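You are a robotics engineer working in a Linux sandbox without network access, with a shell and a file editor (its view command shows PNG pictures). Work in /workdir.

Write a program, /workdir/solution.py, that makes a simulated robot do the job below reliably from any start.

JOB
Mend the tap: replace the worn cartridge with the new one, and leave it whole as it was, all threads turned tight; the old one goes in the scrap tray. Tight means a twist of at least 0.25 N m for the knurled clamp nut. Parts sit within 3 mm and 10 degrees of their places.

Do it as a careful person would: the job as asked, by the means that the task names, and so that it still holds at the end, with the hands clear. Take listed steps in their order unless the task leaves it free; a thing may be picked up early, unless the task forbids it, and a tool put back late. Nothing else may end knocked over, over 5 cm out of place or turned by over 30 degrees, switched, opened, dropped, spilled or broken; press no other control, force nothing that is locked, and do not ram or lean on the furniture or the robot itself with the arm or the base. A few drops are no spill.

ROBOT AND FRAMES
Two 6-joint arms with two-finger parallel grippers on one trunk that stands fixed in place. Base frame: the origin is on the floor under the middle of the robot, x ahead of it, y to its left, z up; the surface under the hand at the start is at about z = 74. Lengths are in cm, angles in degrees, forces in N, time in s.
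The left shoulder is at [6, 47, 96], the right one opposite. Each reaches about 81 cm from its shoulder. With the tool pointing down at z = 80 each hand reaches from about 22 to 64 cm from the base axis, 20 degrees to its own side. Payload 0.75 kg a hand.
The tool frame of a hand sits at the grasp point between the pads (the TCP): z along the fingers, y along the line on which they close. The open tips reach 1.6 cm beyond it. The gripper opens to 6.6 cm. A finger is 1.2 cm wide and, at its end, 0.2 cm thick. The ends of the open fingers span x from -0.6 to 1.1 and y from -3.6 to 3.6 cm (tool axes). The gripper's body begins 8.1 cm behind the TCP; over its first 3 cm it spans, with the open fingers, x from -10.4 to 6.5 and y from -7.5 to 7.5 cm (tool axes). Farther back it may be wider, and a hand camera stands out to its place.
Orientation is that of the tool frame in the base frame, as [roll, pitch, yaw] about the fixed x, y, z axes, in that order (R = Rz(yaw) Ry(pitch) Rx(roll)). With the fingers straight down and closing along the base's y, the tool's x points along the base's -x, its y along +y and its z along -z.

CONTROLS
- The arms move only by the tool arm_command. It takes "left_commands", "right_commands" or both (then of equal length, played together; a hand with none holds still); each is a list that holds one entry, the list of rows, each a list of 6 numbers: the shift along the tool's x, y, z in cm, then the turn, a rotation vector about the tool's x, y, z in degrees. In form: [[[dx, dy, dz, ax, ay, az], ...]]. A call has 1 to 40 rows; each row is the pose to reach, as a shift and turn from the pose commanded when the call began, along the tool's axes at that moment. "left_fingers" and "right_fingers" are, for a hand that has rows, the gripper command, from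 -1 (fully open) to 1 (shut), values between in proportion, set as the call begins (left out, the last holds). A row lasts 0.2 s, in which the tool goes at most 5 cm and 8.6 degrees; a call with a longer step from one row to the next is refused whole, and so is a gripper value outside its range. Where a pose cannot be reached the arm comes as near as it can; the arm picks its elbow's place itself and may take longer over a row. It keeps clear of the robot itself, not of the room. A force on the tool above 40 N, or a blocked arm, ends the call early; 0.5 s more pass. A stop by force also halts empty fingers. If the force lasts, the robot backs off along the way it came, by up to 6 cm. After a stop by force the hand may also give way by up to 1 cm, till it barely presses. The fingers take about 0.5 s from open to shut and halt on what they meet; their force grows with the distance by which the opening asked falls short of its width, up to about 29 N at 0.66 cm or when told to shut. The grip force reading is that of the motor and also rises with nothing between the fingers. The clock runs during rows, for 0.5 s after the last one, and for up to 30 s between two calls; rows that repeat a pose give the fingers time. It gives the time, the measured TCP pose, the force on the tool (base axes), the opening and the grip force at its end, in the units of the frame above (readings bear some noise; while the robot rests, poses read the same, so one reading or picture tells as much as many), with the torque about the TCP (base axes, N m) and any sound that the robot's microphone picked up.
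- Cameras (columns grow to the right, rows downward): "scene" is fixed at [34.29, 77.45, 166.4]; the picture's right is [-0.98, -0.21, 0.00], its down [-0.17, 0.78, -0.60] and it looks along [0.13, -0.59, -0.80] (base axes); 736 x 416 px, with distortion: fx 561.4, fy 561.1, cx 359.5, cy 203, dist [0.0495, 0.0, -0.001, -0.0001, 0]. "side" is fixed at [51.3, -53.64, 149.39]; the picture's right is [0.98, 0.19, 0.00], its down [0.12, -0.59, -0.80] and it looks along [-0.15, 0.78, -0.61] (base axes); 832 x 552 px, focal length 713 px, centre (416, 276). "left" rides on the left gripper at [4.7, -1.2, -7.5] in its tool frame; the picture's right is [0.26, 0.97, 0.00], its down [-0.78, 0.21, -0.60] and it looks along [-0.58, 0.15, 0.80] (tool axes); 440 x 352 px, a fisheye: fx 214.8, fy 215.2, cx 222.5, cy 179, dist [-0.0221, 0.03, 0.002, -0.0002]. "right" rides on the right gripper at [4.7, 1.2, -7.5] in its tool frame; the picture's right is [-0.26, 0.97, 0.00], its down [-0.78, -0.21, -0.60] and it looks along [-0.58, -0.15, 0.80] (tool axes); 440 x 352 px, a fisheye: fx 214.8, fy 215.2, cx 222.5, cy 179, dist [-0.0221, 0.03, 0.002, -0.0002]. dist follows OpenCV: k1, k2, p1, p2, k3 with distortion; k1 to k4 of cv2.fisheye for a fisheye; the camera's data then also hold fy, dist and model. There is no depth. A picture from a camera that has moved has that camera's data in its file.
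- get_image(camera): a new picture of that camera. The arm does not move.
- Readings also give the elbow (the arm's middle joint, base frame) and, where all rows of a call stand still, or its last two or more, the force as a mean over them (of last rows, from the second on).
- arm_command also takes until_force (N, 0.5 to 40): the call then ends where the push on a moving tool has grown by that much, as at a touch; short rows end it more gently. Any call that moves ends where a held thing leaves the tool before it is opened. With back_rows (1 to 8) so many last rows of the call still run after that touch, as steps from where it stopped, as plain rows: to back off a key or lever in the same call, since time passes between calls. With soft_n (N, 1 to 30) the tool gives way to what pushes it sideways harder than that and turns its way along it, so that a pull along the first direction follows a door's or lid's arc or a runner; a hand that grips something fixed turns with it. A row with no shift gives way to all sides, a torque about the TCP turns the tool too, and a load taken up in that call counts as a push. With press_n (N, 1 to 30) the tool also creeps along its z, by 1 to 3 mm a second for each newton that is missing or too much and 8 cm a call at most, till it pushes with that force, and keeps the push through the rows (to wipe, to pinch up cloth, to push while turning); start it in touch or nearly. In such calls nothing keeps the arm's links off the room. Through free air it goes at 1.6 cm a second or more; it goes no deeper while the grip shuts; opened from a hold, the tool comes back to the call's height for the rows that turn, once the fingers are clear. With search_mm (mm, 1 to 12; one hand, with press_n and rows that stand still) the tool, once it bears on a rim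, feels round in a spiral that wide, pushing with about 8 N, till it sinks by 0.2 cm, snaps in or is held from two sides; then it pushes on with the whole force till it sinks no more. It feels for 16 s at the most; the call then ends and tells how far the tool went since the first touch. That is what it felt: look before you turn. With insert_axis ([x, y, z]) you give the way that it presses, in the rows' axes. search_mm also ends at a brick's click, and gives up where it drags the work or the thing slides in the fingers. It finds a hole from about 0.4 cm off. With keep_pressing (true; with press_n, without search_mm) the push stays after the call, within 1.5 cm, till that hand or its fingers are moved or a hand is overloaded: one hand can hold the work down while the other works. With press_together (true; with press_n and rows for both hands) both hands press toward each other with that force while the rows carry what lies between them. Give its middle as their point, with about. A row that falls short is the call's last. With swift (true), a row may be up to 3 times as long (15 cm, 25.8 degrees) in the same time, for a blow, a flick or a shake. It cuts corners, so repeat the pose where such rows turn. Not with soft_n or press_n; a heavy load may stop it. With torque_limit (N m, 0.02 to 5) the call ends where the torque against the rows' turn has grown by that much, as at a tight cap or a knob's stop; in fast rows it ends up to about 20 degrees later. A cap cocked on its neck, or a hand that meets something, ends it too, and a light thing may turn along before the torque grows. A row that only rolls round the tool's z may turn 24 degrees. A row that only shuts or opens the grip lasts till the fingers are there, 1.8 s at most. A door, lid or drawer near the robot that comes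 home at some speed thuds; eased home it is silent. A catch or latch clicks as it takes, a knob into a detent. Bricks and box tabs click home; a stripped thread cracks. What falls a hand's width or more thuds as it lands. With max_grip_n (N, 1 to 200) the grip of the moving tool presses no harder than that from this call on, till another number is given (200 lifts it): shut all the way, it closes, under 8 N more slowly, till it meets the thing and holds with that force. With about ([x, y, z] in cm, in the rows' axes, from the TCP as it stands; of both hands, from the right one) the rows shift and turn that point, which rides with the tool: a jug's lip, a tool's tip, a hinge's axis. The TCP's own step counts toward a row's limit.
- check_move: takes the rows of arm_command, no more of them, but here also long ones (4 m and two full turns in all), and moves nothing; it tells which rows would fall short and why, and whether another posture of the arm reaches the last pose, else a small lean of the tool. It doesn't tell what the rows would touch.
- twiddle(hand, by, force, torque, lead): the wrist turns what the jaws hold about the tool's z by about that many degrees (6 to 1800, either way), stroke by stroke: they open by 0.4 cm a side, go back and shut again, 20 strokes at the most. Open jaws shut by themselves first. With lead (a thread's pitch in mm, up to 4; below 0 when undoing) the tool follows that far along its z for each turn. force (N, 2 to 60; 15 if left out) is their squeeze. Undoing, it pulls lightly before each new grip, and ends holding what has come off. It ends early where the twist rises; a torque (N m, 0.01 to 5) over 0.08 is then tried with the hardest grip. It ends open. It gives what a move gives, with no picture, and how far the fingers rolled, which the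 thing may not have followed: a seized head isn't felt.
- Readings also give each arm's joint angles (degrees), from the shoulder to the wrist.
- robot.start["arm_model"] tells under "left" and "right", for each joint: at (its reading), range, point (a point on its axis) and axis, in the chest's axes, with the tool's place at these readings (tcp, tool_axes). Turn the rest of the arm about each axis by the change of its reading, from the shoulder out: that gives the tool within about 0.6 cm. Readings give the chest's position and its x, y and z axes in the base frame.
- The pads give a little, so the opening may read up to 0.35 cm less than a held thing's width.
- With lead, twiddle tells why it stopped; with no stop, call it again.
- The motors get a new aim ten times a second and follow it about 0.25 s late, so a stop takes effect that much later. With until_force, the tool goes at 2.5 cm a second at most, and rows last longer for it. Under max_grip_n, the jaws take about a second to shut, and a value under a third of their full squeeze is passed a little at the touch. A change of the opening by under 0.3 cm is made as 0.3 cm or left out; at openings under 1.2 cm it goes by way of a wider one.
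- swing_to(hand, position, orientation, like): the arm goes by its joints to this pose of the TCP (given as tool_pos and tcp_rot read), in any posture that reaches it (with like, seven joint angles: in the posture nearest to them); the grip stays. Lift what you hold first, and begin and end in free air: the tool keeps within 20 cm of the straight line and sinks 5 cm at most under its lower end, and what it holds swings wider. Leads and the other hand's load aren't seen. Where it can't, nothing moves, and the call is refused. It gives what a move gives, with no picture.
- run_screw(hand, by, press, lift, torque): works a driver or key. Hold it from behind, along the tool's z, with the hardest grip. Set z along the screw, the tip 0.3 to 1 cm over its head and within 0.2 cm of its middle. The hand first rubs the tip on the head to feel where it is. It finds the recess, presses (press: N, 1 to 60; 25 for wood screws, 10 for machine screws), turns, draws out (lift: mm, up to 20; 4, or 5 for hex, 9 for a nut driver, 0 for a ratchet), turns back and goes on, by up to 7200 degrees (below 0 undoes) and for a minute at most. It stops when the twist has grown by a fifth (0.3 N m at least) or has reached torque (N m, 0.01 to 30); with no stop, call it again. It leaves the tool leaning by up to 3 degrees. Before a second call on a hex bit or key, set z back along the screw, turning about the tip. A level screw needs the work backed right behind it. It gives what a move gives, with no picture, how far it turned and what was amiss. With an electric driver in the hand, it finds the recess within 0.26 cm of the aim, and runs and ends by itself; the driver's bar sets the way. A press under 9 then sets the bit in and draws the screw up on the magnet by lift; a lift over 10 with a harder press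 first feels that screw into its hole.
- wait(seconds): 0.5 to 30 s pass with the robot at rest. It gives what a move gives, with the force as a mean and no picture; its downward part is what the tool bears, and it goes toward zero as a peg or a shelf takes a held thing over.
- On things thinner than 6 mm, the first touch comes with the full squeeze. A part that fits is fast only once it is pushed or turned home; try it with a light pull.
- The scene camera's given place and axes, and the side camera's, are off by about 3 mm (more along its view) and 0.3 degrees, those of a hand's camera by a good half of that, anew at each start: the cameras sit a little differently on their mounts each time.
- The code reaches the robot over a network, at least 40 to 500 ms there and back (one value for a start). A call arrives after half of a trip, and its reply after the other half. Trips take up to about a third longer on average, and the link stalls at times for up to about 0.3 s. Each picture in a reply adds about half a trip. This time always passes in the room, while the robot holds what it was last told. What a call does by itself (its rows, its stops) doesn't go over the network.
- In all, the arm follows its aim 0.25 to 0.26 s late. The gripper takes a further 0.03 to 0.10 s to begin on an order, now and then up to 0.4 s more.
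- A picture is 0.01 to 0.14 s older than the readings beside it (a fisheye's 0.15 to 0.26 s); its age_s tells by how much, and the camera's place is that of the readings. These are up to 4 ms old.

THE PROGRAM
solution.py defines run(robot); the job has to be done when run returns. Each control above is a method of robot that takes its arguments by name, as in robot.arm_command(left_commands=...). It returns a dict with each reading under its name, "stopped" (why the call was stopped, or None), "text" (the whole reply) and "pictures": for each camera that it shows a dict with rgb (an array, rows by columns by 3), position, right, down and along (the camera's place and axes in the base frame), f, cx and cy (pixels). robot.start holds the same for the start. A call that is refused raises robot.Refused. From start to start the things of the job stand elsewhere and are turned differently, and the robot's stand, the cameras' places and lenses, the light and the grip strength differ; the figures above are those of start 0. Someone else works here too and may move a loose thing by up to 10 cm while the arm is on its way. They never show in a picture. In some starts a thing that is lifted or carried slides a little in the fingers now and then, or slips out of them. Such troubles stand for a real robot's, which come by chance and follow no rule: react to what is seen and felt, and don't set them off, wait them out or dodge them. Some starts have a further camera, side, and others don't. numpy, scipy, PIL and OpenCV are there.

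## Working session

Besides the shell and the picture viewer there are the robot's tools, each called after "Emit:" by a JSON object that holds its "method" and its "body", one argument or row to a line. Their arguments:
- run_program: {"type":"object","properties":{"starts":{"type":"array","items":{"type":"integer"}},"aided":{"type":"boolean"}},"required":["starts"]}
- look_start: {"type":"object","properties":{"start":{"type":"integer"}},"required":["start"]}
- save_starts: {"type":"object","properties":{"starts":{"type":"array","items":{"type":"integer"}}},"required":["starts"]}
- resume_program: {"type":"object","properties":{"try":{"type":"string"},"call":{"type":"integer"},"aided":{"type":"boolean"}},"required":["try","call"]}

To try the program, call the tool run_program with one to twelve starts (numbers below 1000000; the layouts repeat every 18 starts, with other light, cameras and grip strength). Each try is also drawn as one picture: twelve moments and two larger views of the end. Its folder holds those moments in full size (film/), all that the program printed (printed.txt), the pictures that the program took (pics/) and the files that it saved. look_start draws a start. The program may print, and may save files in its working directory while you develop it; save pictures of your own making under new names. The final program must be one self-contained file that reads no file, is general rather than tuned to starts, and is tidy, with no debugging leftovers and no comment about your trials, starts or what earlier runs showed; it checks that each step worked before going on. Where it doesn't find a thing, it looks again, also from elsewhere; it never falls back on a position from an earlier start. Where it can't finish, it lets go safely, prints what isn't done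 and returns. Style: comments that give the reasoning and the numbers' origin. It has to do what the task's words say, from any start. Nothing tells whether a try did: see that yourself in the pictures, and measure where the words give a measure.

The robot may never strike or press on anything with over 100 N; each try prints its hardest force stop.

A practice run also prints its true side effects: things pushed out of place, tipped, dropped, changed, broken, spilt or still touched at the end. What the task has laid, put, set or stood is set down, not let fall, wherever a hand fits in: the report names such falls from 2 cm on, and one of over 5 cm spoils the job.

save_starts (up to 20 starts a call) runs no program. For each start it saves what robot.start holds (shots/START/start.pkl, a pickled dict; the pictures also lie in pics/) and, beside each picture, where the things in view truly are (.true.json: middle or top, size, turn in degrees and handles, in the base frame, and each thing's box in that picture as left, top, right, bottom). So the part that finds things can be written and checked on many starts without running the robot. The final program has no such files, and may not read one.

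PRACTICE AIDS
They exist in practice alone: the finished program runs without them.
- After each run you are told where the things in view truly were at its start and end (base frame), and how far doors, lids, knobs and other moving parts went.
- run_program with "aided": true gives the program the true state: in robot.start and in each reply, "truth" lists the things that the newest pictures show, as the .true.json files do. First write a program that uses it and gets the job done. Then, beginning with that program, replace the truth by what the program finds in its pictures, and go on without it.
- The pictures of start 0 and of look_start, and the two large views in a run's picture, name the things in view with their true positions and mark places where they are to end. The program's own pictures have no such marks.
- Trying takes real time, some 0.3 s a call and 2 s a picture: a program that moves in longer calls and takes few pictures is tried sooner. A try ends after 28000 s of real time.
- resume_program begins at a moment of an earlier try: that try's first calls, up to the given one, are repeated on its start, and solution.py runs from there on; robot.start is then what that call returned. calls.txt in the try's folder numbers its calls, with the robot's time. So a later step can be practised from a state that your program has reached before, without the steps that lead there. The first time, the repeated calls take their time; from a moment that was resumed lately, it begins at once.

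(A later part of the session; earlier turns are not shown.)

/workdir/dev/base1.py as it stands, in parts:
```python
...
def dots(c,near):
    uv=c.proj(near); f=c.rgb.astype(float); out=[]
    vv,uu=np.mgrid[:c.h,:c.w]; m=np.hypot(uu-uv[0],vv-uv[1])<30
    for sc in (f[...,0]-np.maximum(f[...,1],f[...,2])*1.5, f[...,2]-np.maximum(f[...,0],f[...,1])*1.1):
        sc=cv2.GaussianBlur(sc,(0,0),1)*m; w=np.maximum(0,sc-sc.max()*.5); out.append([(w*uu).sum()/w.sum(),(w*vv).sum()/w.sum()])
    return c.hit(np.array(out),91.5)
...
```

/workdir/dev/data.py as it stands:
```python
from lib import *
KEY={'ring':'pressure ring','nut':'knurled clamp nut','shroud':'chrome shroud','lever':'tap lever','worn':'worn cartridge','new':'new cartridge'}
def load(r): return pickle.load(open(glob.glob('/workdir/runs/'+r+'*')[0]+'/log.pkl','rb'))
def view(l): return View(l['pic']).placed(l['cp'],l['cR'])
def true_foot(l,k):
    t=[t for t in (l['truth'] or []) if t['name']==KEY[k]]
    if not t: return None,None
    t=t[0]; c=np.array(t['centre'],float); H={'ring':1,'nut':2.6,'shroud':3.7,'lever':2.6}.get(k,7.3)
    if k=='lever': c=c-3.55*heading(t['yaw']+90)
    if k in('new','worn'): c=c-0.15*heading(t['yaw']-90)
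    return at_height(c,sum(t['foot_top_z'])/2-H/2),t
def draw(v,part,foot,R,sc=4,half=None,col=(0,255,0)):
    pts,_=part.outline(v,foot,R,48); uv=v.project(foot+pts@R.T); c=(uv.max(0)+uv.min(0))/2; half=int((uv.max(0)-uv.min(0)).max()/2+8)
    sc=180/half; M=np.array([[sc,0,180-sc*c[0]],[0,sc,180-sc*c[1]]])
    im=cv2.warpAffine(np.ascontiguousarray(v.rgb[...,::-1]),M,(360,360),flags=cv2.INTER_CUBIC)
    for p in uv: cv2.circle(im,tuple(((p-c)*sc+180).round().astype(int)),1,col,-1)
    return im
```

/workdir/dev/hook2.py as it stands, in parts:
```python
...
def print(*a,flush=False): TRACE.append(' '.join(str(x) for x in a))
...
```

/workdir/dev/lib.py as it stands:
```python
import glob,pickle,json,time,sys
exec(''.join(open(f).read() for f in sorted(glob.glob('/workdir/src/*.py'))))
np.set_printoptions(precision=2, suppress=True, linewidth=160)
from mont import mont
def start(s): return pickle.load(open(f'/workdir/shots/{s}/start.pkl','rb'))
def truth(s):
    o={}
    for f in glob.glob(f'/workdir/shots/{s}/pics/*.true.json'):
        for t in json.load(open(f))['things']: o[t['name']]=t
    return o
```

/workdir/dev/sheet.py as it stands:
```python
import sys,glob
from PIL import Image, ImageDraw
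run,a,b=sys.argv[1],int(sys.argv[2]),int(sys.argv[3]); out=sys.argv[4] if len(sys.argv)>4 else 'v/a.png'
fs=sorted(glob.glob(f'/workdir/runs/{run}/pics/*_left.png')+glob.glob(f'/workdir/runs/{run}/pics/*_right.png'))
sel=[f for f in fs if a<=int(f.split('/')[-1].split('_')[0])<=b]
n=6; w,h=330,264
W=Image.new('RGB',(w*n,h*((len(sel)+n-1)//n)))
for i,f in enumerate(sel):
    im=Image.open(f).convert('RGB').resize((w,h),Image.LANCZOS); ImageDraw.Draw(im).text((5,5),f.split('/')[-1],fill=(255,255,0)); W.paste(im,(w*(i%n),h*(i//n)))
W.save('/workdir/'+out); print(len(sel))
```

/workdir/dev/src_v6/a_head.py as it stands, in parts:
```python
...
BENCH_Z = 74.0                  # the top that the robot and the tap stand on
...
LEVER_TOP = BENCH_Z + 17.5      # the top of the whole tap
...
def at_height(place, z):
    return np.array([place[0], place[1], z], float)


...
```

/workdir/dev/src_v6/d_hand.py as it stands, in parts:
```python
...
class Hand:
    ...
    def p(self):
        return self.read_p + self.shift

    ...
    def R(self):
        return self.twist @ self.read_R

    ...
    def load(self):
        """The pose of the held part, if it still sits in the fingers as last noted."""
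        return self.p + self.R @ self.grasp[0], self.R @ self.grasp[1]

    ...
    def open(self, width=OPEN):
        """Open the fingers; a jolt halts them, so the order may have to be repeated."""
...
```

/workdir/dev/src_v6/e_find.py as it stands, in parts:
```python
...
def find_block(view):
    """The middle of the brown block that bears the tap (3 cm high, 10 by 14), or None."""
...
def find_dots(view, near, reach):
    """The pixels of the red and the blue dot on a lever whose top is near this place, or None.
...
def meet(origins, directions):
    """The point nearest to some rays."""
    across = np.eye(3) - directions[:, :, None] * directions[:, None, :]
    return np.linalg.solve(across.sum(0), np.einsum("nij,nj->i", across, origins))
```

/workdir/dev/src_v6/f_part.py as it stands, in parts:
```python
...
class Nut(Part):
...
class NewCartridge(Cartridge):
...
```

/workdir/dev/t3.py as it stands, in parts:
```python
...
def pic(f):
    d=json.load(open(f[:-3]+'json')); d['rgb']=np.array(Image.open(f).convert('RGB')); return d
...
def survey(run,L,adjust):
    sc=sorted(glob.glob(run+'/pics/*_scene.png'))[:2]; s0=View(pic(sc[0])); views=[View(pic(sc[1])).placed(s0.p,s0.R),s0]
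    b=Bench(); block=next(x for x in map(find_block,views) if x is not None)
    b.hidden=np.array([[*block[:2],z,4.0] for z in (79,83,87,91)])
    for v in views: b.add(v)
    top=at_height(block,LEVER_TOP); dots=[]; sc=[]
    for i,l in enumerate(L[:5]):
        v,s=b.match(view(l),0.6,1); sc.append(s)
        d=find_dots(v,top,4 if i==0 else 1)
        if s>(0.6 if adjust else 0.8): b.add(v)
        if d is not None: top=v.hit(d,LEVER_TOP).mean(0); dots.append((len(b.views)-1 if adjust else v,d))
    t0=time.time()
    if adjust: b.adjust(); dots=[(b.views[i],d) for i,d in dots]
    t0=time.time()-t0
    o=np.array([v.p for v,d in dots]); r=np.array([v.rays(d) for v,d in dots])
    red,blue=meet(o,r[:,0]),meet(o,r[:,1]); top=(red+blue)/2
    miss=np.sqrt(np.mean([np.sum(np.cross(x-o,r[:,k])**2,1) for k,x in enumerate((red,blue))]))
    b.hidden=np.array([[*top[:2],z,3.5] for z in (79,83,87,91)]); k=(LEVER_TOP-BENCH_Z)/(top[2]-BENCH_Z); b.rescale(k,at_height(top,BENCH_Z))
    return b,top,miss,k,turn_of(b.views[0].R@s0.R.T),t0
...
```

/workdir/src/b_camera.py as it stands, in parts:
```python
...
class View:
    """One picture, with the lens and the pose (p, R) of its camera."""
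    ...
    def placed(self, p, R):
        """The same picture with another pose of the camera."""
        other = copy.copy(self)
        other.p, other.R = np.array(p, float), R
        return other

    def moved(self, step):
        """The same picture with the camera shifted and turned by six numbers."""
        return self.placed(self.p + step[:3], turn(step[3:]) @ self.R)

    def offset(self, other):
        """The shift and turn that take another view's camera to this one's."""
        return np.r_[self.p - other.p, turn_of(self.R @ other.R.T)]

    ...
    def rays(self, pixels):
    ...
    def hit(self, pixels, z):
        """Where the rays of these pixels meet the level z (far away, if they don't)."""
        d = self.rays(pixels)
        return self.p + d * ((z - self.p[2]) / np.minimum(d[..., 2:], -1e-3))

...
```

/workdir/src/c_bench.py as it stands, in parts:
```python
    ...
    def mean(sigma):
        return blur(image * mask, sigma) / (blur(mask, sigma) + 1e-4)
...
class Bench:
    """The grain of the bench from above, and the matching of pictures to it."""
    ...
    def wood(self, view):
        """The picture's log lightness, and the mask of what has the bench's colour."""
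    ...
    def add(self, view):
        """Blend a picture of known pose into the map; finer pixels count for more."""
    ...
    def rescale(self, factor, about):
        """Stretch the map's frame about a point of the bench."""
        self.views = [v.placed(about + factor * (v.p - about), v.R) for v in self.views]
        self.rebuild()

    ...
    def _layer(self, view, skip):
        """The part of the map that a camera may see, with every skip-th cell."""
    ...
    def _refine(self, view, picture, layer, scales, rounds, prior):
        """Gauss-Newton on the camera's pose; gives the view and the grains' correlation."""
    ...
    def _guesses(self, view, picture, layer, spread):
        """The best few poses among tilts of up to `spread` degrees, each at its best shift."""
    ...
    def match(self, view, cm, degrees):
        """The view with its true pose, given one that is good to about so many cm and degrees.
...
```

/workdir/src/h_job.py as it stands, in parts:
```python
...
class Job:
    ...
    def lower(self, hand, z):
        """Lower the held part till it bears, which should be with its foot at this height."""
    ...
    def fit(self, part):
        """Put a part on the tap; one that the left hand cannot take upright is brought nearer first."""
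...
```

```bash
cd /workdir/dev; cat > t4.py <<'E'
from t3 import *
run=glob.glob('/workdir/runs/'+sys.argv[1])[0]; L=pickle.load(open(run+'/log.pkl','rb'))
b,top,miss,k,rot,t0=survey(run,L,1); b0=survey(run,L,0)[0]
print(len(b.views),len(b0.views),top)
for l,v in zip(L,b.views[2:]): print('%.2f'%l['score'],'online - adjusted',view(l).offset(v),' read - adjusted',View(l['pic']).offset(v))
def im(b):
    g=b.total/(b.weight+1e-9); return np.uint8(np.clip(128+g*900,0,255)*(b.weight>0))[::-1,::-1]
s=Bench(); s.hidden=b.hidden
for v in b.views[:2]: s.add(v)
cv2.imwrite('/workdir/v/a.png',np.vstack([im(s)[130:],im(b0)[130:],im(b)[130:]]))
E
python3 t4.py 040_start63
```

```text
7 6 [49.12 14.86 91.6 ]
0.78 online - adjusted [-0.86  1.45  0.39 -3.02 -1.66 -1.43]  read - adjusted [ 0.31  0.99  0.32 -1.26  3.3  -1.33]
0.74 online - adjusted [-0.44  1.1   0.13 -2.11 -1.28 -0.37]  read - adjusted [ 0.48  0.9   0.25 -1.13  3.74 -1.46]
0.93 online - adjusted [ 0.07  0.94  0.51 -1.57 -0.63  1.09]  read - adjusted [ 0.02  0.87  0.14 -1.39  3.17 -1.47]
0.95 online - adjusted [ 0.21  0.05  0.21 -0.12 -0.14  0.1 ]  read - adjusted [ 0.38  0.87  0.01 -1.31  3.19 -1.44]
0.96 online - adjusted [ 0.3  -0.15  0.22 -0.08 -0.08  0.09]  read - adjusted [ 0.23  0.62 -0.2  -1.25  3.1  -1.39]
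```

View /workdir/v/a.png

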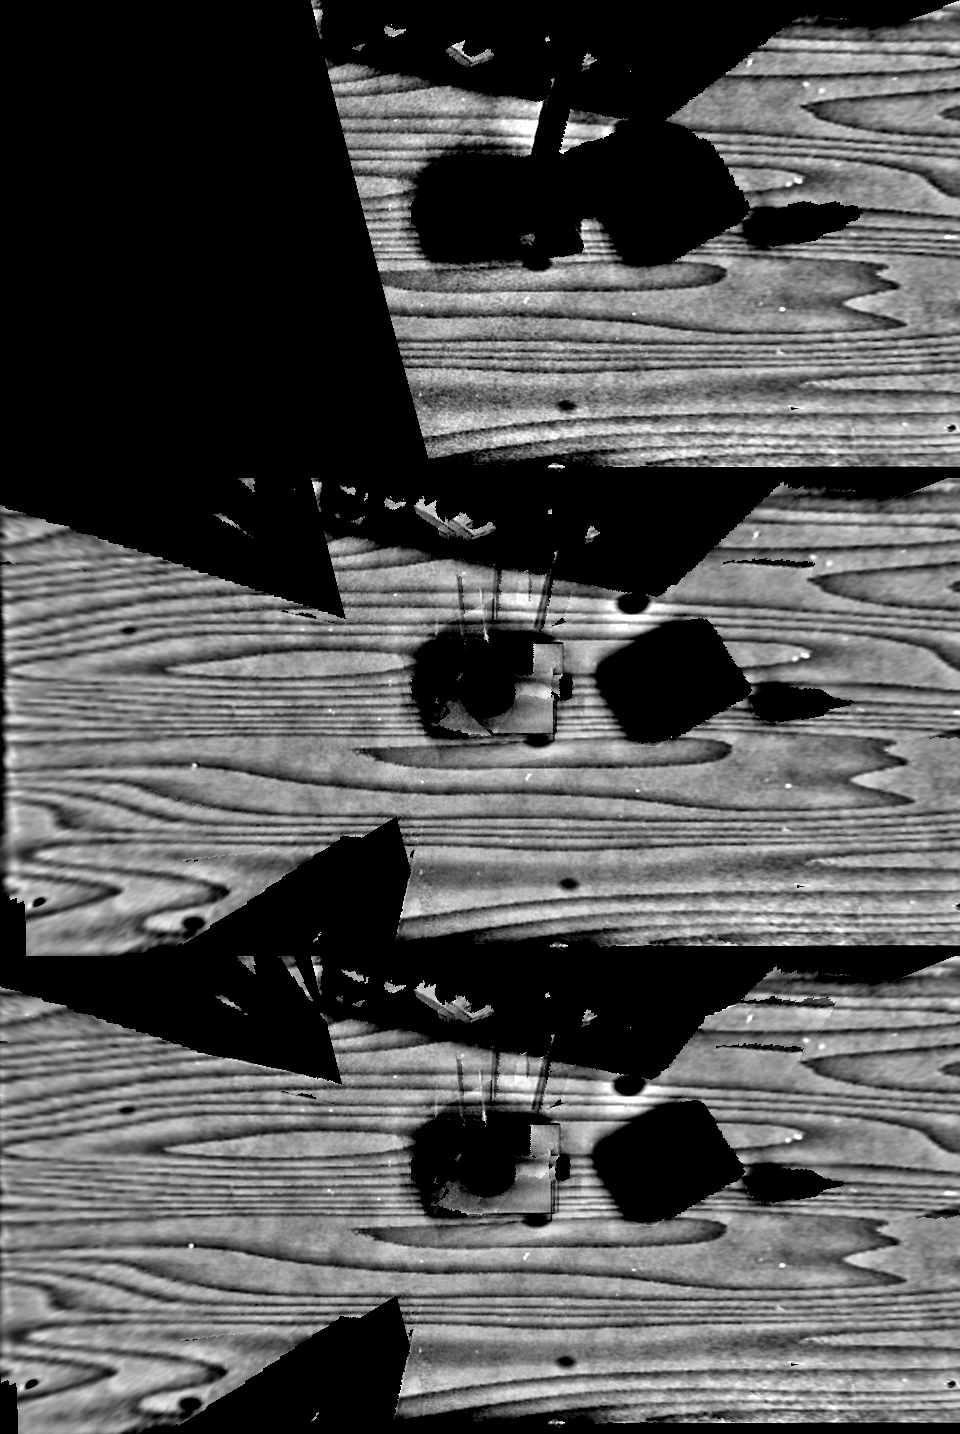

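```bash
cd /workdir/dev; cat > t5.py <<'E'
from t3 import *
def one(run):
    L=pickle.load(open(run+'/log.pkl','rb'))
    b,top,miss,k,rot,t0=survey(run,L,1)
    if len(b.views)<7: return run+' few'
    s=Bench(); s.hidden=b.hidden
    for v in b.views[:2]: s.add(v)
    out=[]
    for l,a in zip(L,b.views[2:]):
        v,sc=s.match(View(l['pic']),1.5,3); o=v.offset(a); out.append('%.2f %4.2f %3.1f'%(sc,np.linalg.norm(o[:3]),np.linalg.norm(o[3:])))
    cov=s.points[192,:,1][s.weight[192]>0].max()
    return run.split('/')[-1].ljust(12)+' cover y %3.0f tap %3.0f | '%(cov,top[1])+' | '.join(out)
cv2.setNumThreads(1)
runs=sorted(sum((glob.glob('/workdir/runs/'+a+'*') for a in sys.argv[1:]),[]))
with Pool(2) as p:
    for r in p.imap(one,runs): print(r,flush=True)
E
OMP_NUM_THREADS=1 OPENBLAS_NUM_THREADS=1 timeout 560 python3 t5.py 027 028 036 038 040
```

```text
027_start20  cover y  76 tap  26 | 0.93 0.06 0.1 | 0.92 0.15 0.1 | 0.96 0.07 0.1 | 0.97 0.03 0.0 | 0.97 0.03 0.0
027_start22  cover y  34 tap  14 | 0.97 0.05 0.0 | 0.97 0.06 0.0 | 0.94 0.04 0.0 | 0.96 0.03 0.0 | 0.97 0.13 0.1
027_start24  cover y  76 tap  25 | 0.96 0.03 0.0 | 0.96 0.08 0.0 | 0.95 0.06 0.0 | 0.96 0.03 0.0 | 0.96 0.04 0.1
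027_start25  cover y  76 tap  15 | 0.93 0.06 0.1 | 0.93 0.12 0.1 | 0.92 0.08 0.0 | 0.92 0.05 0.1 | 0.93 0.05 0.1
027_start27  cover y  26 tap  15 | 0.94 0.20 0.2 | 0.95 0.20 0.3 | 0.95 0.02 0.0 | 0.93 0.03 0.0 | 0.91 0.22 0.0
027_start28  cover y  76 tap  16 | 0.89 0.13 0.2 | 0.94 0.11 0.1 | 0.96 0.04 0.0 | 0.96 0.01 0.0 | 0.97 0.02 0.0
027_start30  cover y  43 tap  25 | 0.92 0.20 0.2 | 0.92 0.34 0.3 | 0.94 0.06 0.1 | 0.93 0.08 0.1 | 0.94 0.09 0.0
027_start31  cover y  48 tap  24 | 0.93 0.23 0.2 | 0.93 0.25 0.2 | 0.94 0.07 0.1 | 0.92 0.02 0.0 | 0.94 0.10 0.1
027_start32  cover y  76 tap  20 | 0.92 0.06 0.1 | 0.92 0.05 0.1 | 0.89 0.05 0.0 | 0.91 0.05 0.1 | 0.93 0.02 0.0
027_start33  cover y  32 tap  24 | 0.90 0.05 0.1 | 0.88 0.13 0.2 | 0.94 0.11 0.1 | 0.93 0.07 0.1 | 0.93 0.15 0.1
027_start34  cover y  25 tap  15 | 0.90 0.10 0.0 | 0.91 0.06 0.0 | 0.91 0.14 0.2 | 0.91 0.08 0.0 | 0.91 0.12 0.0
027_start35  cover y  26 tap  15 | 0.87 0.11 0.0 | 0.89 0.11 0.1 | 0.91 0.11 0.1 | 0.91 0.08 0.1 | 0.91 0.12 0.1
028_start20  cover y  76 tap  26 | 0.94 0.05 0.1 | 0.92 0.15 0.1 | 0.96 0.08 0.1 | 0.97 0.04 0.1 | 0.97 0.02 0.0
028_start30  cover y  43 tap  25 | 0.91 0.22 0.2 | 0.92 0.30 0.2 | 0.94 0.05 0.1 | 0.93 0.09 0.1 | 0.94 0.10 0.0
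028_start32  cover y  76 tap  20 | 0.92 0.06 0.1 | 0.92 0.05 0.1 | 0.89 0.08 0.0 | 0.91 0.12 0.1 | 0.93 0.01 0.0
028_start36  cover y  76 tap  25 | 0.94 0.06 0.0 | 0.93 0.04 0.1 | 0.94 0.11 0.1 | 0.96 0.02 0.0 | 0.96 0.01 0.0
028_start37  cover y  76 tap  21 | 0.95 0.11 0.1 | 0.97 0.15 0.1 | 0.95 0.07 0.0 | 0.97 0.02 0.1 | 0.97 0.01 0.0
028_start39  cover y  40 tap  20 | 0.97 0.08 0.0 | 0.97 0.06 0.1 | 0.96 0.04 0.0 | 0.96 0.11 0.1 | 0.97 0.12 0.1
028_start40  cover y  29 tap  15 | 0.92 0.05 0.1 | 0.91 0.11 0.1 | 0.91 0.01 0.0 | 0.91 0.10 0.0 | 0.93 0.11 0.1
028_start41  cover y  76 tap  16 | 0.92 0.15 0.1 | 0.92 0.13 0.0 | 0.89 0.12 0.1 | 0.91 0.06 0.1 | 0.90 0.05 0.1
028_start42  cover y  33 tap  25 | 0.97 0.02 0.0 | 0.97 0.06 0.0 | 0.96 0.07 0.0 | 0.97 0.06 0.1 | 0.97 0.06 0.0
028_start43  cover y  22 tap  15 | 0.93 0.10 0.1 | 0.91 0.09 0.1 | 0.93 0.12 0.1 | 0.92 0.10 0.1 | 0.92 0.12 0.0
028_start44  cover y  26 tap  14 | 0.92 0.09 0.1 | 0.92 0.17 0.1 | 0.91 0.09 0.0 | 0.90 0.10 0.0 | 0.92 0.10 0.0
028_start45  cover y  29 tap  14 | 0.94 0.01 0.0 | 0.94 0.09 0.1 | 0.96 0.11 0.1 | 0.95 0.08 0.1 | 0.95 0.15 0.0
036_start0   cover y  50 tap  25 | 0.97 0.06 0.1 | 0.97 0.07 0.0 | 0.91 0.09 0.1 | 0.95 0.06 0.1 | 0.96 0.11 0.1
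036_start1   cover y  76 tap  20 | 0.94 0.09 0.1 | 0.95 0.05 0.0 | 0.93 0.09 0.1 | 0.96 0.04 0.0 | 0.96 0.01 0.0
036_start10  cover y  76 tap  16 | 0.94 0.12 0.1 | 0.94 0.04 0.1 | 0.94 0.07 0.0 | 0.94 0.04 0.0 | 0.95 0.03 0.0
036_start11  cover y  41 tap  24 | 0.96 0.12 0.2 | 0.96 0.15 0.2 | 0.95 0.03 0.0 | 0.94 0.04 0.0 | 0.95 0.19 0.1
036_start13  cover y  32 tap  25 | 0.84 0.20 0.2 | 0.88 0.28 0.3 | 0.96 0.13 0.1 | 0.94 0.04 0.1 | 0.95 0.18 0.1
036_start15  cover y  37 tap  25 | 0.95 0.17 0.2 | 0.94 0.20 0.1 | 0.96 0.06 0.1 | 0.95 0.08 0.0 | 0.95 0.17 0.1
036_start16  cover y  76 tap  15 | 0.92 0.18 0.2 | 0.93 0.09 0.1 | 0.90 0.08 0.1 | 0.91 0.04 0.1 | 0.92 0.04 0.0
036_start4   cover y  30 tap  14 | 0.97 0.06 0.1 | 0.97 0.04 0.1 | 0.97 0.04 0.0 | 0.96 0.08 0.0 | 0.97 0.13 0.1
036_start5   cover y  76 tap  15 | 0.94 0.12 0.1 | 0.94 0.07 0.1 | 0.92 0.09 0.1 | 0.93 0.04 0.1 | 0.91 0.09 0.1
036_start6   cover y  76 tap  25 | 0.95 0.01 0.0 | 0.94 0.04 0.0 | 0.95 0.06 0.0 | 0.96 0.02 0.0 | 0.97 0.04 0.0
036_start7   cover y  76 tap  15 | 0.88 0.12 0.1 | 0.90 0.09 0.1 | 0.93 0.04 0.1 | 0.95 0.02 0.0 | 0.95 0.02 0.0
036_start9   cover y  76 tap  15 | 0.94 0.10 0.1 | 0.94 0.05 0.0 | 0.95 0.02 0.0 | 0.96 0.03 0.0 | 0.96 0.03 0.0
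038_start49  cover y  76 tap  25 | 0.94 0.04 0.0 | 0.94 0.03 0.0 | 0.94 0.04 0.0 | 0.95 0.01 0.0 | 0.95 0.06 0.0
038_start53  cover y  34 tap  15 | 0.94 0.13 0.1 | 0.96 0.06 0.1 | 0.93 0.09 0.1 | 0.94 0.15 0.1 | 0.95 0.13 0.0
038_start54  cover y  43 tap  26 | 0.92 0.05 0.1 | 0.94 0.02 0.0 | 0.94 0.07 0.0 | 0.95 0.11 0.0 | 0.95 0.20 0.1
038_start55  cover y  76 tap  21 | 0.92 0.15 0.1 | 0.93 0.04 0.0 | 0.93 0.04 0.0 | 0.95 0.03 0.0 | 0.96 0.02 0.0
038_start57  cover y  41 tap  20 | 0.95 0.07 0.1 | 0.95 0.10 0.0 | 0.95 0.08 0.1 | 0.94 0.07 0.1 | 0.95 0.11 0.0
040_start58  cover y  33 tap  14 | 0.92 0.04 0.1 | 0.90 0.08 0.1 | 0.91 0.02 0.1 | 0.90 0.03 0.0 | 0.92 0.10 0.1
040_start63  cover y  28 tap  15 | 0.90 0.15 0.1 | 0.89 0.04 0.1 | 0.94 0.07 0.1 | 0.94 0.12 0.1 | 0.94 0.29 0.1
040_start65  cover y  37 tap  25 | 0.95 0.12 0.1 | 0.96 0.05 0.1 | 0.95 0.17 0.1 | 0.94 0.02 0.0 | 0.94 0.13 0.0
040_start66  cover y  48 tap  24 | 0.93 0.10 0.1 | 0.94 0.08 0.1 | 0.92 0.06 0.1 | 0.91 0.13 0.1 | 0.92 0.23 0.1
```

```bash
cd /workdir/dev; cat > t6.py <<'E'
from t3 import *
run=glob.glob('/workdir/runs/040_start63')[0]; L=pickle.load(open(run+'/log.pkl','rb'))
b,top,miss,k,rot,t0=survey(run,L,1)
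sc=sorted(glob.glob(run+'/pics/*_scene.png'))[:2]; s0=View(pic(sc[0])); views=[View(pic(sc[1])).placed(s0.p,s0.R),s0]
s=Bench(); block=next(x for x in map(find_block,views) if x is not None); print('block',block,[find_block(v) for v in views])
s.hidden=np.array([[*block[:2],z,4.0] for z in (79,83,87,91)])
for v in views: s.add(v)
rng=np.random.default_rng(0)
for i in range(5):
  l=L[i]; a=b.views[2+i]; out=[]
  for n in range(6):
    v=View(l['pic']).moved(np.r_[rng.normal(0,.2,3),rng.normal(0,.5,3)]); f,sc=s.match(v,1.5,3); o=f.offset(a); out.append('%.2f %4.2f %3.1f'%(sc,np.linalg.norm(o[:3]),np.linalg.norm(o[3:])))
  print(i,' | '.join(out))
v=View(L[0]['pic']); picture=s.wood(v); coarse=s._layer(v,4); prior=v,1/np.repeat([1.5,3],3)**2.
for g in s._guesses(v,picture,coarse,6):
    f,sc=s._refine(g,picture,coarse,(.5,2.5),8,prior); f2,sc2=s._refine(g,picture,coarse,(.5,2.5),40,prior); print(g.offset(b.views[2]),'%.2f'%sc,f.offset(b.views[2]),'%.2f'%sc2)
E
python3 t6.py
```

```text
block [50.17 17.91 74.  ] [None, array([50.17, 17.91, 74.  ])]
0 0.78 1.71 3.7 | 0.78 1.85 3.9 | 0.78 1.82 4.0 | 0.79 1.76 3.8 | 0.78 1.76 3.8 | 0.78 1.79 3.8
1 0.86 0.28 0.3 | 0.86 0.33 0.3 | 0.86 0.30 0.3 | 0.86 0.27 0.3 | 0.86 0.31 0.3 | 0.86 0.30 0.3
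2 0.94 0.47 0.1 | 0.94 0.46 0.1 | 0.95 0.48 0.1 | 0.95 0.47 0.1 | 0.94 0.47 0.1 | 0.94 0.46 0.1
3 0.95 0.39 0.1 | 0.95 0.40 0.1 | 0.95 0.40 0.1 | 0.95 0.40 0.1 | 0.95 0.40 0.1 | 0.95 0.40 0.1
4 0.94 0.53 0.2 | 0.94 0.53 0.2 | 0.94 0.53 0.2 | 0.94 0.53 0.2 | 0.94 0.54 0.2 | 0.94 0.53 0.2
[ 0.81  0.99  0.32 -3.23  1.28 -1.41] 0.71 [-0.5   0.44  0.23 -1.57 -1.08 -0.58] 0.72
[-0.19  0.49  0.32 -3.21 -0.72 -1.43] 0.76 [-1.45  1.07  0.18 -3.03 -2.55 -1.51] 0.76
[ 0.81  0.99  0.32 -5.23  1.25 -1.47] 0.76 [-1.78  1.65  0.32 -4.13 -2.96 -2.31] 0.75
[ 1.81  1.49  0.32 -5.25  3.25 -1.45] 0.74 [-0.72  0.57  0.35 -2.19 -1.38 -1.07] 0.74
[-1.69  0.49  0.32 -3.18 -2.72 -1.45] 0.76 [-1.88  1.59  0.11 -3.89 -3.22 -2.07] 0.76
```

```bash
cd /workdir/dev; cat > t7.py <<'E'
from t3 import *
def one(run):
    L=pickle.load(open(run+'/log.pkl','rb')); res=[]
    tl=[t for t in L[1]['truth'] if t['name']=='chrome shroud'] or [t for t in L[5]['truth'] if t['name']=='chrome shroud']; tt=np.array(tl[0]['centre'])
    for adjust in (0,1):
        b,top,miss,k,rot,t0=survey(run,L,adjust); out=[]; off=at_height(top-tt,0); ne=0; far=[]
        for l in L:
            if l['tag'].startswith(('take_off clamp','screw_on','check_seat clamp')) and ne<5:
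                ft,t=true_foot(l,'nut')
                if ft is None or ft[2]<84: continue
                ne+=1; v,s=b.match(view(l),0.6,1); q,f,Q=Nut().fit(v,ft+off,np.eye(3),0.9,0.8,2); out.append(f-ft-off)
            elif l['tag'].startswith(('stand_aside')) and l.get('fits') and l['fits'][0][0] in('Shroud','Nut','Ring') and len(far)<3:
                k_=l['fits'][0][0]; ft,t=true_foot(l,k_.lower())
                if ft is None: continue
                v,s=b.match(view(l),0.6,1); fo,Ro=l['fits'][0][7:9]; w=view(l); f=v.p+v.R@w.R.T@(fo-w.p); far.append(f-ft-off)
        out=np.array(out); far=np.array(far)
        res.append([miss,k,np.linalg.norm(out[:,:2]-out[:,:2].mean(0),axis=1).max(),np.linalg.norm(out[0,:2]),out[:,2].mean(),out[:,2].std(),np.linalg.norm(far[:,:2],axis=1).max(),np.abs(far[:,2]).max()])
    return res
cv2.setNumThreads(1)
runs=sorted(sum((glob.glob('/workdir/runs/'+a+'*') for a in sys.argv[1:]),[]))
with Pool(2) as p: A=np.array(p.map(one,runs))
np.set_printoptions(precision=3)
print('miss k xyspread xy0 zmean zstd farxy farz'); print('mean',A.mean(0)); print('std',A.std(0)); print('max',np.abs(A).max(0))
E
sed -i 's/    if adjust: b.adjust();/    if adjust: b.hidden=np.array([[*top[:2],z,3.5] for z in (79,83,87,91)]); b.adjust();/' t3.py
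OMP_NUM_THREADS=1 OPENBLAS_NUM_THREADS=1 timeout 570 python3 t7.py 027 028_start4 038 040
```

```text
miss k xyspread xy0 zmean zstd farxy farz
mean [[ 0.077  0.99   0.098  0.067 -0.011  0.039  0.261  0.192]
 [ 0.06   0.99   0.087  0.05   0.002  0.038  0.269  0.183]]
std [[0.068 0.007 0.04  0.039 0.122 0.016 0.095 0.243]
 [0.027 0.005 0.034 0.022 0.062 0.017 0.093 0.241]]
max [[0.405 1.007 0.208 0.17  0.486 0.08  0.572 1.303]
 [0.14  1.003 0.172 0.099 0.149 0.077 0.505 1.361]]
```

```bash
cd /workdir/dev; cat > t8.py <<'E'
from data import *
import collections
S=collections.defaultdict(list)
for f in sorted(glob.glob('/workdir/runs/*/log.pkl')):
    if f.split('/')[-2]<'027' or '040_start63' in f: continue
    for i,l in enumerate(pickle.load(open(f,'rb'))):
        if l['tag'].startswith(('check_seat','take_off')) and l.get('fits'):
            name,foot,R,aside,height,tilt,q,fo,Q=l['fits'][0]; k={'NewCartridge':'new','WornCartridge':'worn'}.get(name,name.lower())
            ft,t=true_foot(l,k)
            if ft is not None and ft[2]>80: S[l['tag'].split()[0],k].append((q,fo[2]-ft[2],f.split('/')[-2],i))
for k,v in sorted(S.items()):
    a=np.array([x[:2] for x in v]); print(k,len(v),'q',np.percentile(a[:,0],[0,5,50]),'dz',np.percentile(a[:,1],[0,5,50,95,100]),[x[2:] for x in v if abs(x[1])>.4][:5])
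E
python3 t8.py
```

```text
('check_seat', 'lever') 29 q [0.73 0.79 0.82] dz [-0.38 -0.35 -0.17 -0.04 -0.02] []
('check_seat', 'new') 43 q [0.66 0.7  0.79] dz [-0.11 -0.06  0.12  0.32  0.38] []
('check_seat', 'nut') 66 q [0.64 0.73 0.79] dz [-0.18 -0.12  0.03  0.15  0.17] []
('check_seat', 'ring') 33 q [0.68 0.68 0.72] dz [-0.08 -0.07  0.06  0.14  0.15] []
('check_seat', 'shroud') 29 q [0.65 0.67 0.71] dz [-0.18 -0.14 -0.04  0.04  0.06] []
('take_off', 'lever') 56 q [0.73 0.75 0.8 ] dz [-0.26 -0.22 -0.11 -0.03 -0.01] []
('take_off', 'nut') 56 q [0.62 0.69 0.74] dz [-0.08 -0.06  0.03  0.13  0.19] []
('take_off', 'ring') 60 q [0.67 0.7  0.75] dz [-0.19 -0.05  0.05  0.14  0.15] []
('take_off', 'shroud') 56 q [0.67 0.68 0.73] dz [-0.16 -0.12 -0.02  0.09  0.27] []
('take_off', 'worn') 56 q [0.73 0.76 0.82] dz [-0.09  0.04  0.23  0.41  0.46] [('032_start14', 20), ('033_start12', 18), ('038_start55', 18), ('040_start58', 18)]
```

```bash
cd /workdir/dev; cat > off.py <<'E'
from data import *
from PIL import Image
def pic(f):
    d=json.load(open(f[:-3]+'json')); d['rgb']=np.array(Image.open(f).convert('RGB')); return d
class Off:
    def __init__(s,run):
        s.run=run=glob.glob('/workdir/runs/'+run)[0]
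        sc=sorted(glob.glob(run+'/pics/*_scene.png'))[:2]; s0=View(pic(sc[0])); views=[View(pic(sc[1])).placed(s0.p,s0.R),s0]
        b=s.b=Bench(); block=next(x for x in map(find_block,views) if x is not None)
        b.hidden=np.array([[*block[:2],z,4.0] for z in (79,83,87,91)])
        for v in views: b.add(v)
        top=at_height(block,LEVER_TOP); dots=[]
        s.files={int(f.split('/')[-1].split('_')[0]):f for f in glob.glob(run+'/pics/*_left.png')+glob.glob(run+'/pics/*_right.png')}
        for i,n in enumerate(sorted(s.files)[1:6]):
            v,sc=b.match(View(pic(s.files[n])),1.5,3); d=find_dots(v,top,4 if i==0 else 1); b.add(v)
            if d is not None: top=v.hit(d,LEVER_TOP).mean(0); dots.append((len(b.views)-1,d)); b.hidden=np.array([[*top[:2],z,3.5] for z in (79,83,87,91)])
        b.adjust(); o=np.array([b.views[i].p for i,d in dots]); r=np.array([b.views[i].rays(d) for i,d in dots])
        top=(meet(o,r[:,0])+meet(o,r[:,1]))/2; s.tap=at_height(top,BENCH_Z); b.rescale((LEVER_TOP-BENCH_Z)/(top[2]-BENCH_Z),s.tap)
    def view(s,n): return s.b.match(View(pic(s.files[n])),1.5,3)[0]
E
cat > t9.py <<'E'
from off import *
ims=[]
for run,ns in (('037_start57',(275,279,343)),):
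    o=Off(run); part=NewCartridge()
    for n in ns:
        v=o.view(n); q,f,Q=part.fit(v,at_height(o.tap,part.seat_z),np.eye(3),0.2,1.2,2); print(run,n,q,f-at_height(o.tap,part.seat_z))
        ims.append(np.vstack([draw(v,part,f,Q),draw(v,part,at_height(o.tap,part.seat_z),np.eye(3))]))
cv2.imwrite('/workdir/v/a.png',np.hstack(ims))
E
python3 t9.py; python3 sheet.py 039_start66 20 130 v/b.png
```

```text
037_start57 275 0.8357660174369812 [-0.01 -0.05  0.58]
037_start57 279 0.7799878716468811 [-0.02 -0.03  0.44]
037_start57 343 0.7397266030311584 [ 0.02 -0.    0.38]
10
```

View /workdir/v/a.png

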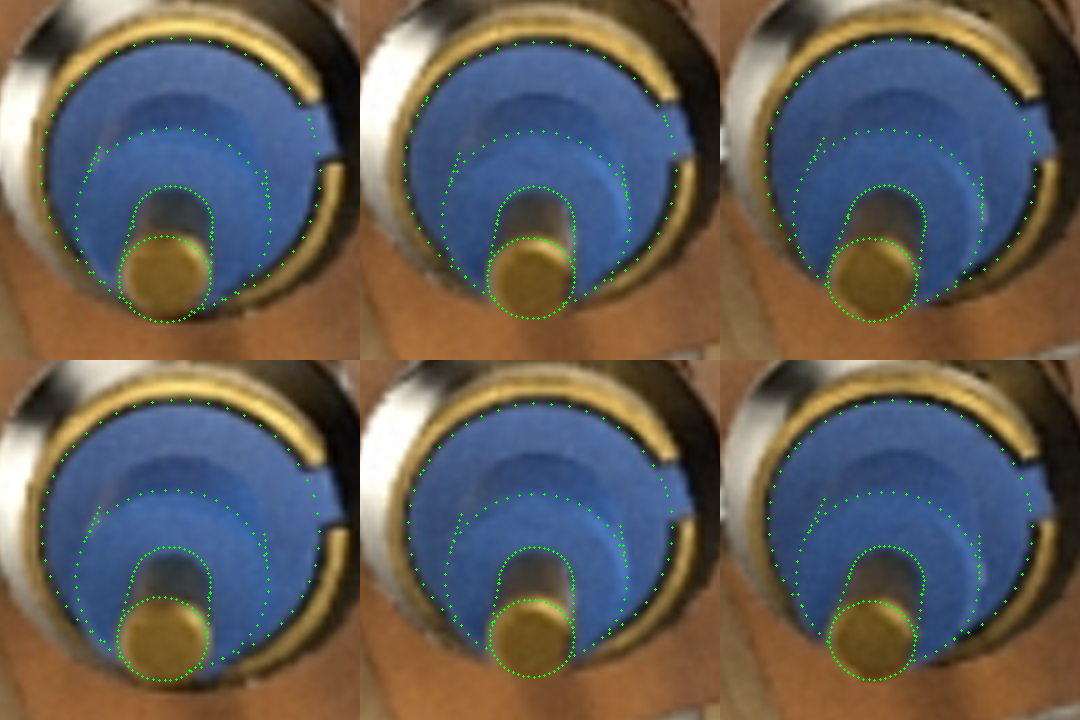

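View /workdir/v/b.png

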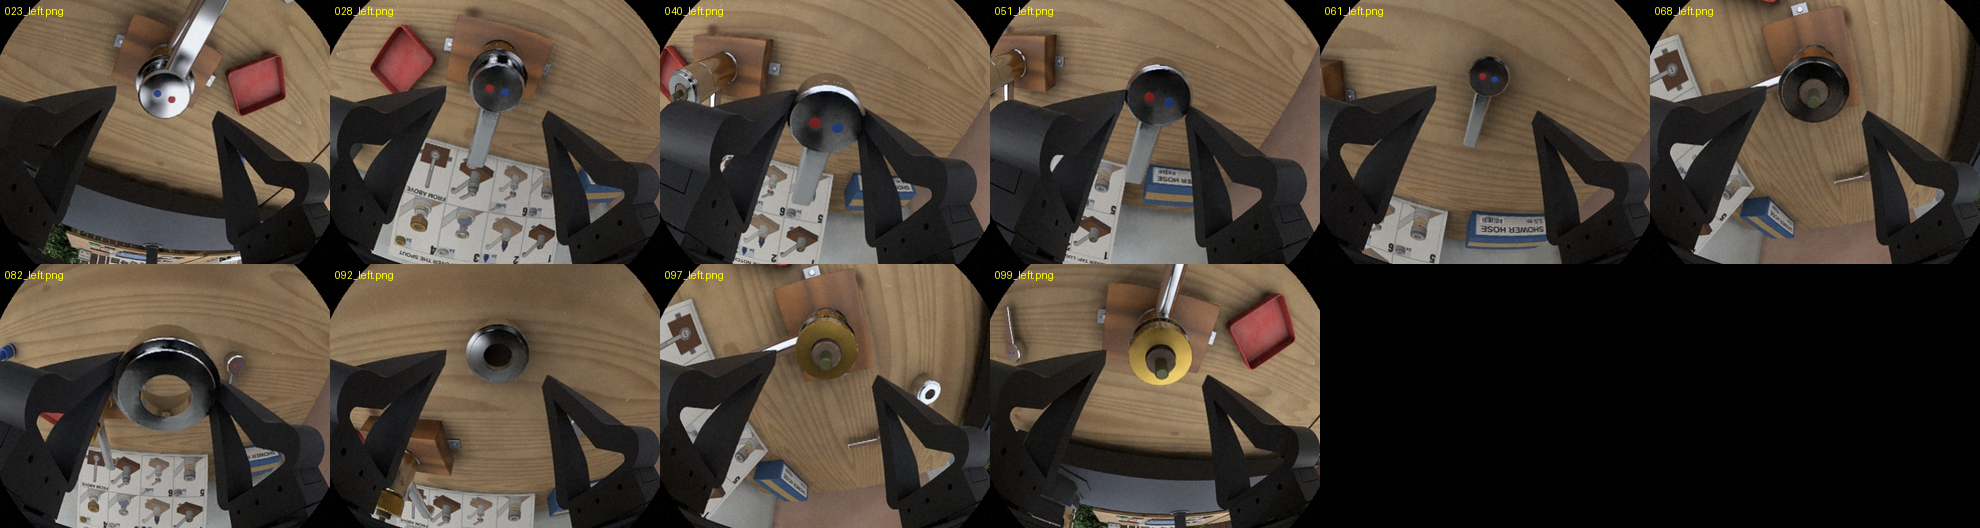

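```bash
cd /workdir/dev; cat > t10.py <<'E'
from data import *
import collections
from multiprocessing import Pool
class A(NewCartridge): pass
def variant(base,mode):
    class V(base):
        def outline(s,view,foot,R,count):
            p,t=base.outline(s,view,foot,R,count); body=np.hypot(p[:,0],p[:,1])>1.5
            if mode=='drop': return p[~body],t[~body]
            if mode=='same': return p,t
            p=p.copy(); p[body,:2]*=mode/1.75; return p,t
    return V()
def one(f):
    out=[]
    for i,l in enumerate(pickle.load(open(f,'rb'))):
        if l['tag'].startswith(('check_seat','take_off')) and l.get('fits'):
            name,foot,R,aside,height,tilt,q,fo,Q=l['fits'][0]
            if 'Cart' not in name: continue
            k={'NewCartridge':'new','WornCartridge':'worn'}[name]; ft,t=true_foot(l,k)
            if ft is None or ft[2]<80: continue
            v=view(l)
            for mode in ('same','drop',1.8,1.84):
                q,fo,Q=variant(globals()[name],mode).fit(v,foot,R,aside,height,tilt); out.append((k,str(mode),q,fo[2]-ft[2]))
    return out
fs=[f for f in sorted(glob.glob('/workdir/runs/*/log.pkl')) if f.split('/')[-2]>='027']
S=collections.defaultdict(list)
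with Pool(2) as p:
    for o in p.map(one,fs):
        for k,m,q,d in o: S[k,m].append((q,d))
for k,v in sorted(S.items()):
    a=np.array(v); print(k,len(v),'q',np.percentile(a[:,0],[0,5,50]),'dz',np.percentile(a[:,1],[0,5,50,95,100]))
E
OMP_NUM_THREADS=1 OPENBLAS_NUM_THREADS=1 python3 t10.py
```

```text
('new', '1.8') 44 q [0.66 0.68 0.76] dz [-0.31 -0.16  0.17  0.37  0.44]
('new', '1.84') 44 q [0.66 0.67 0.76] dz [-0.02  0.01  0.11  0.42  0.48]
('new', 'drop') 44 q [0.69 0.71 0.83] dz [-0.09  0.05  0.16  0.32  0.47]
('new', 'same') 44 q [0.66 0.7  0.79] dz [-0.12 -0.06  0.11  0.33  0.38]
('worn', '1.8') 57 q [0.7  0.72 0.79] dz [-0.02  0.06  0.23  0.4   0.46]
('worn', '1.84') 57 q [0.67 0.71 0.79] dz [-0.11  0.08  0.27  0.44  0.47]
('worn', 'drop') 57 q [0.73 0.77 0.84] dz [0.02 0.13 0.26 0.39 0.43]
('worn', 'same') 57 q [0.73 0.76 0.82] dz [-0.03  0.04  0.24  0.41  0.46]
```

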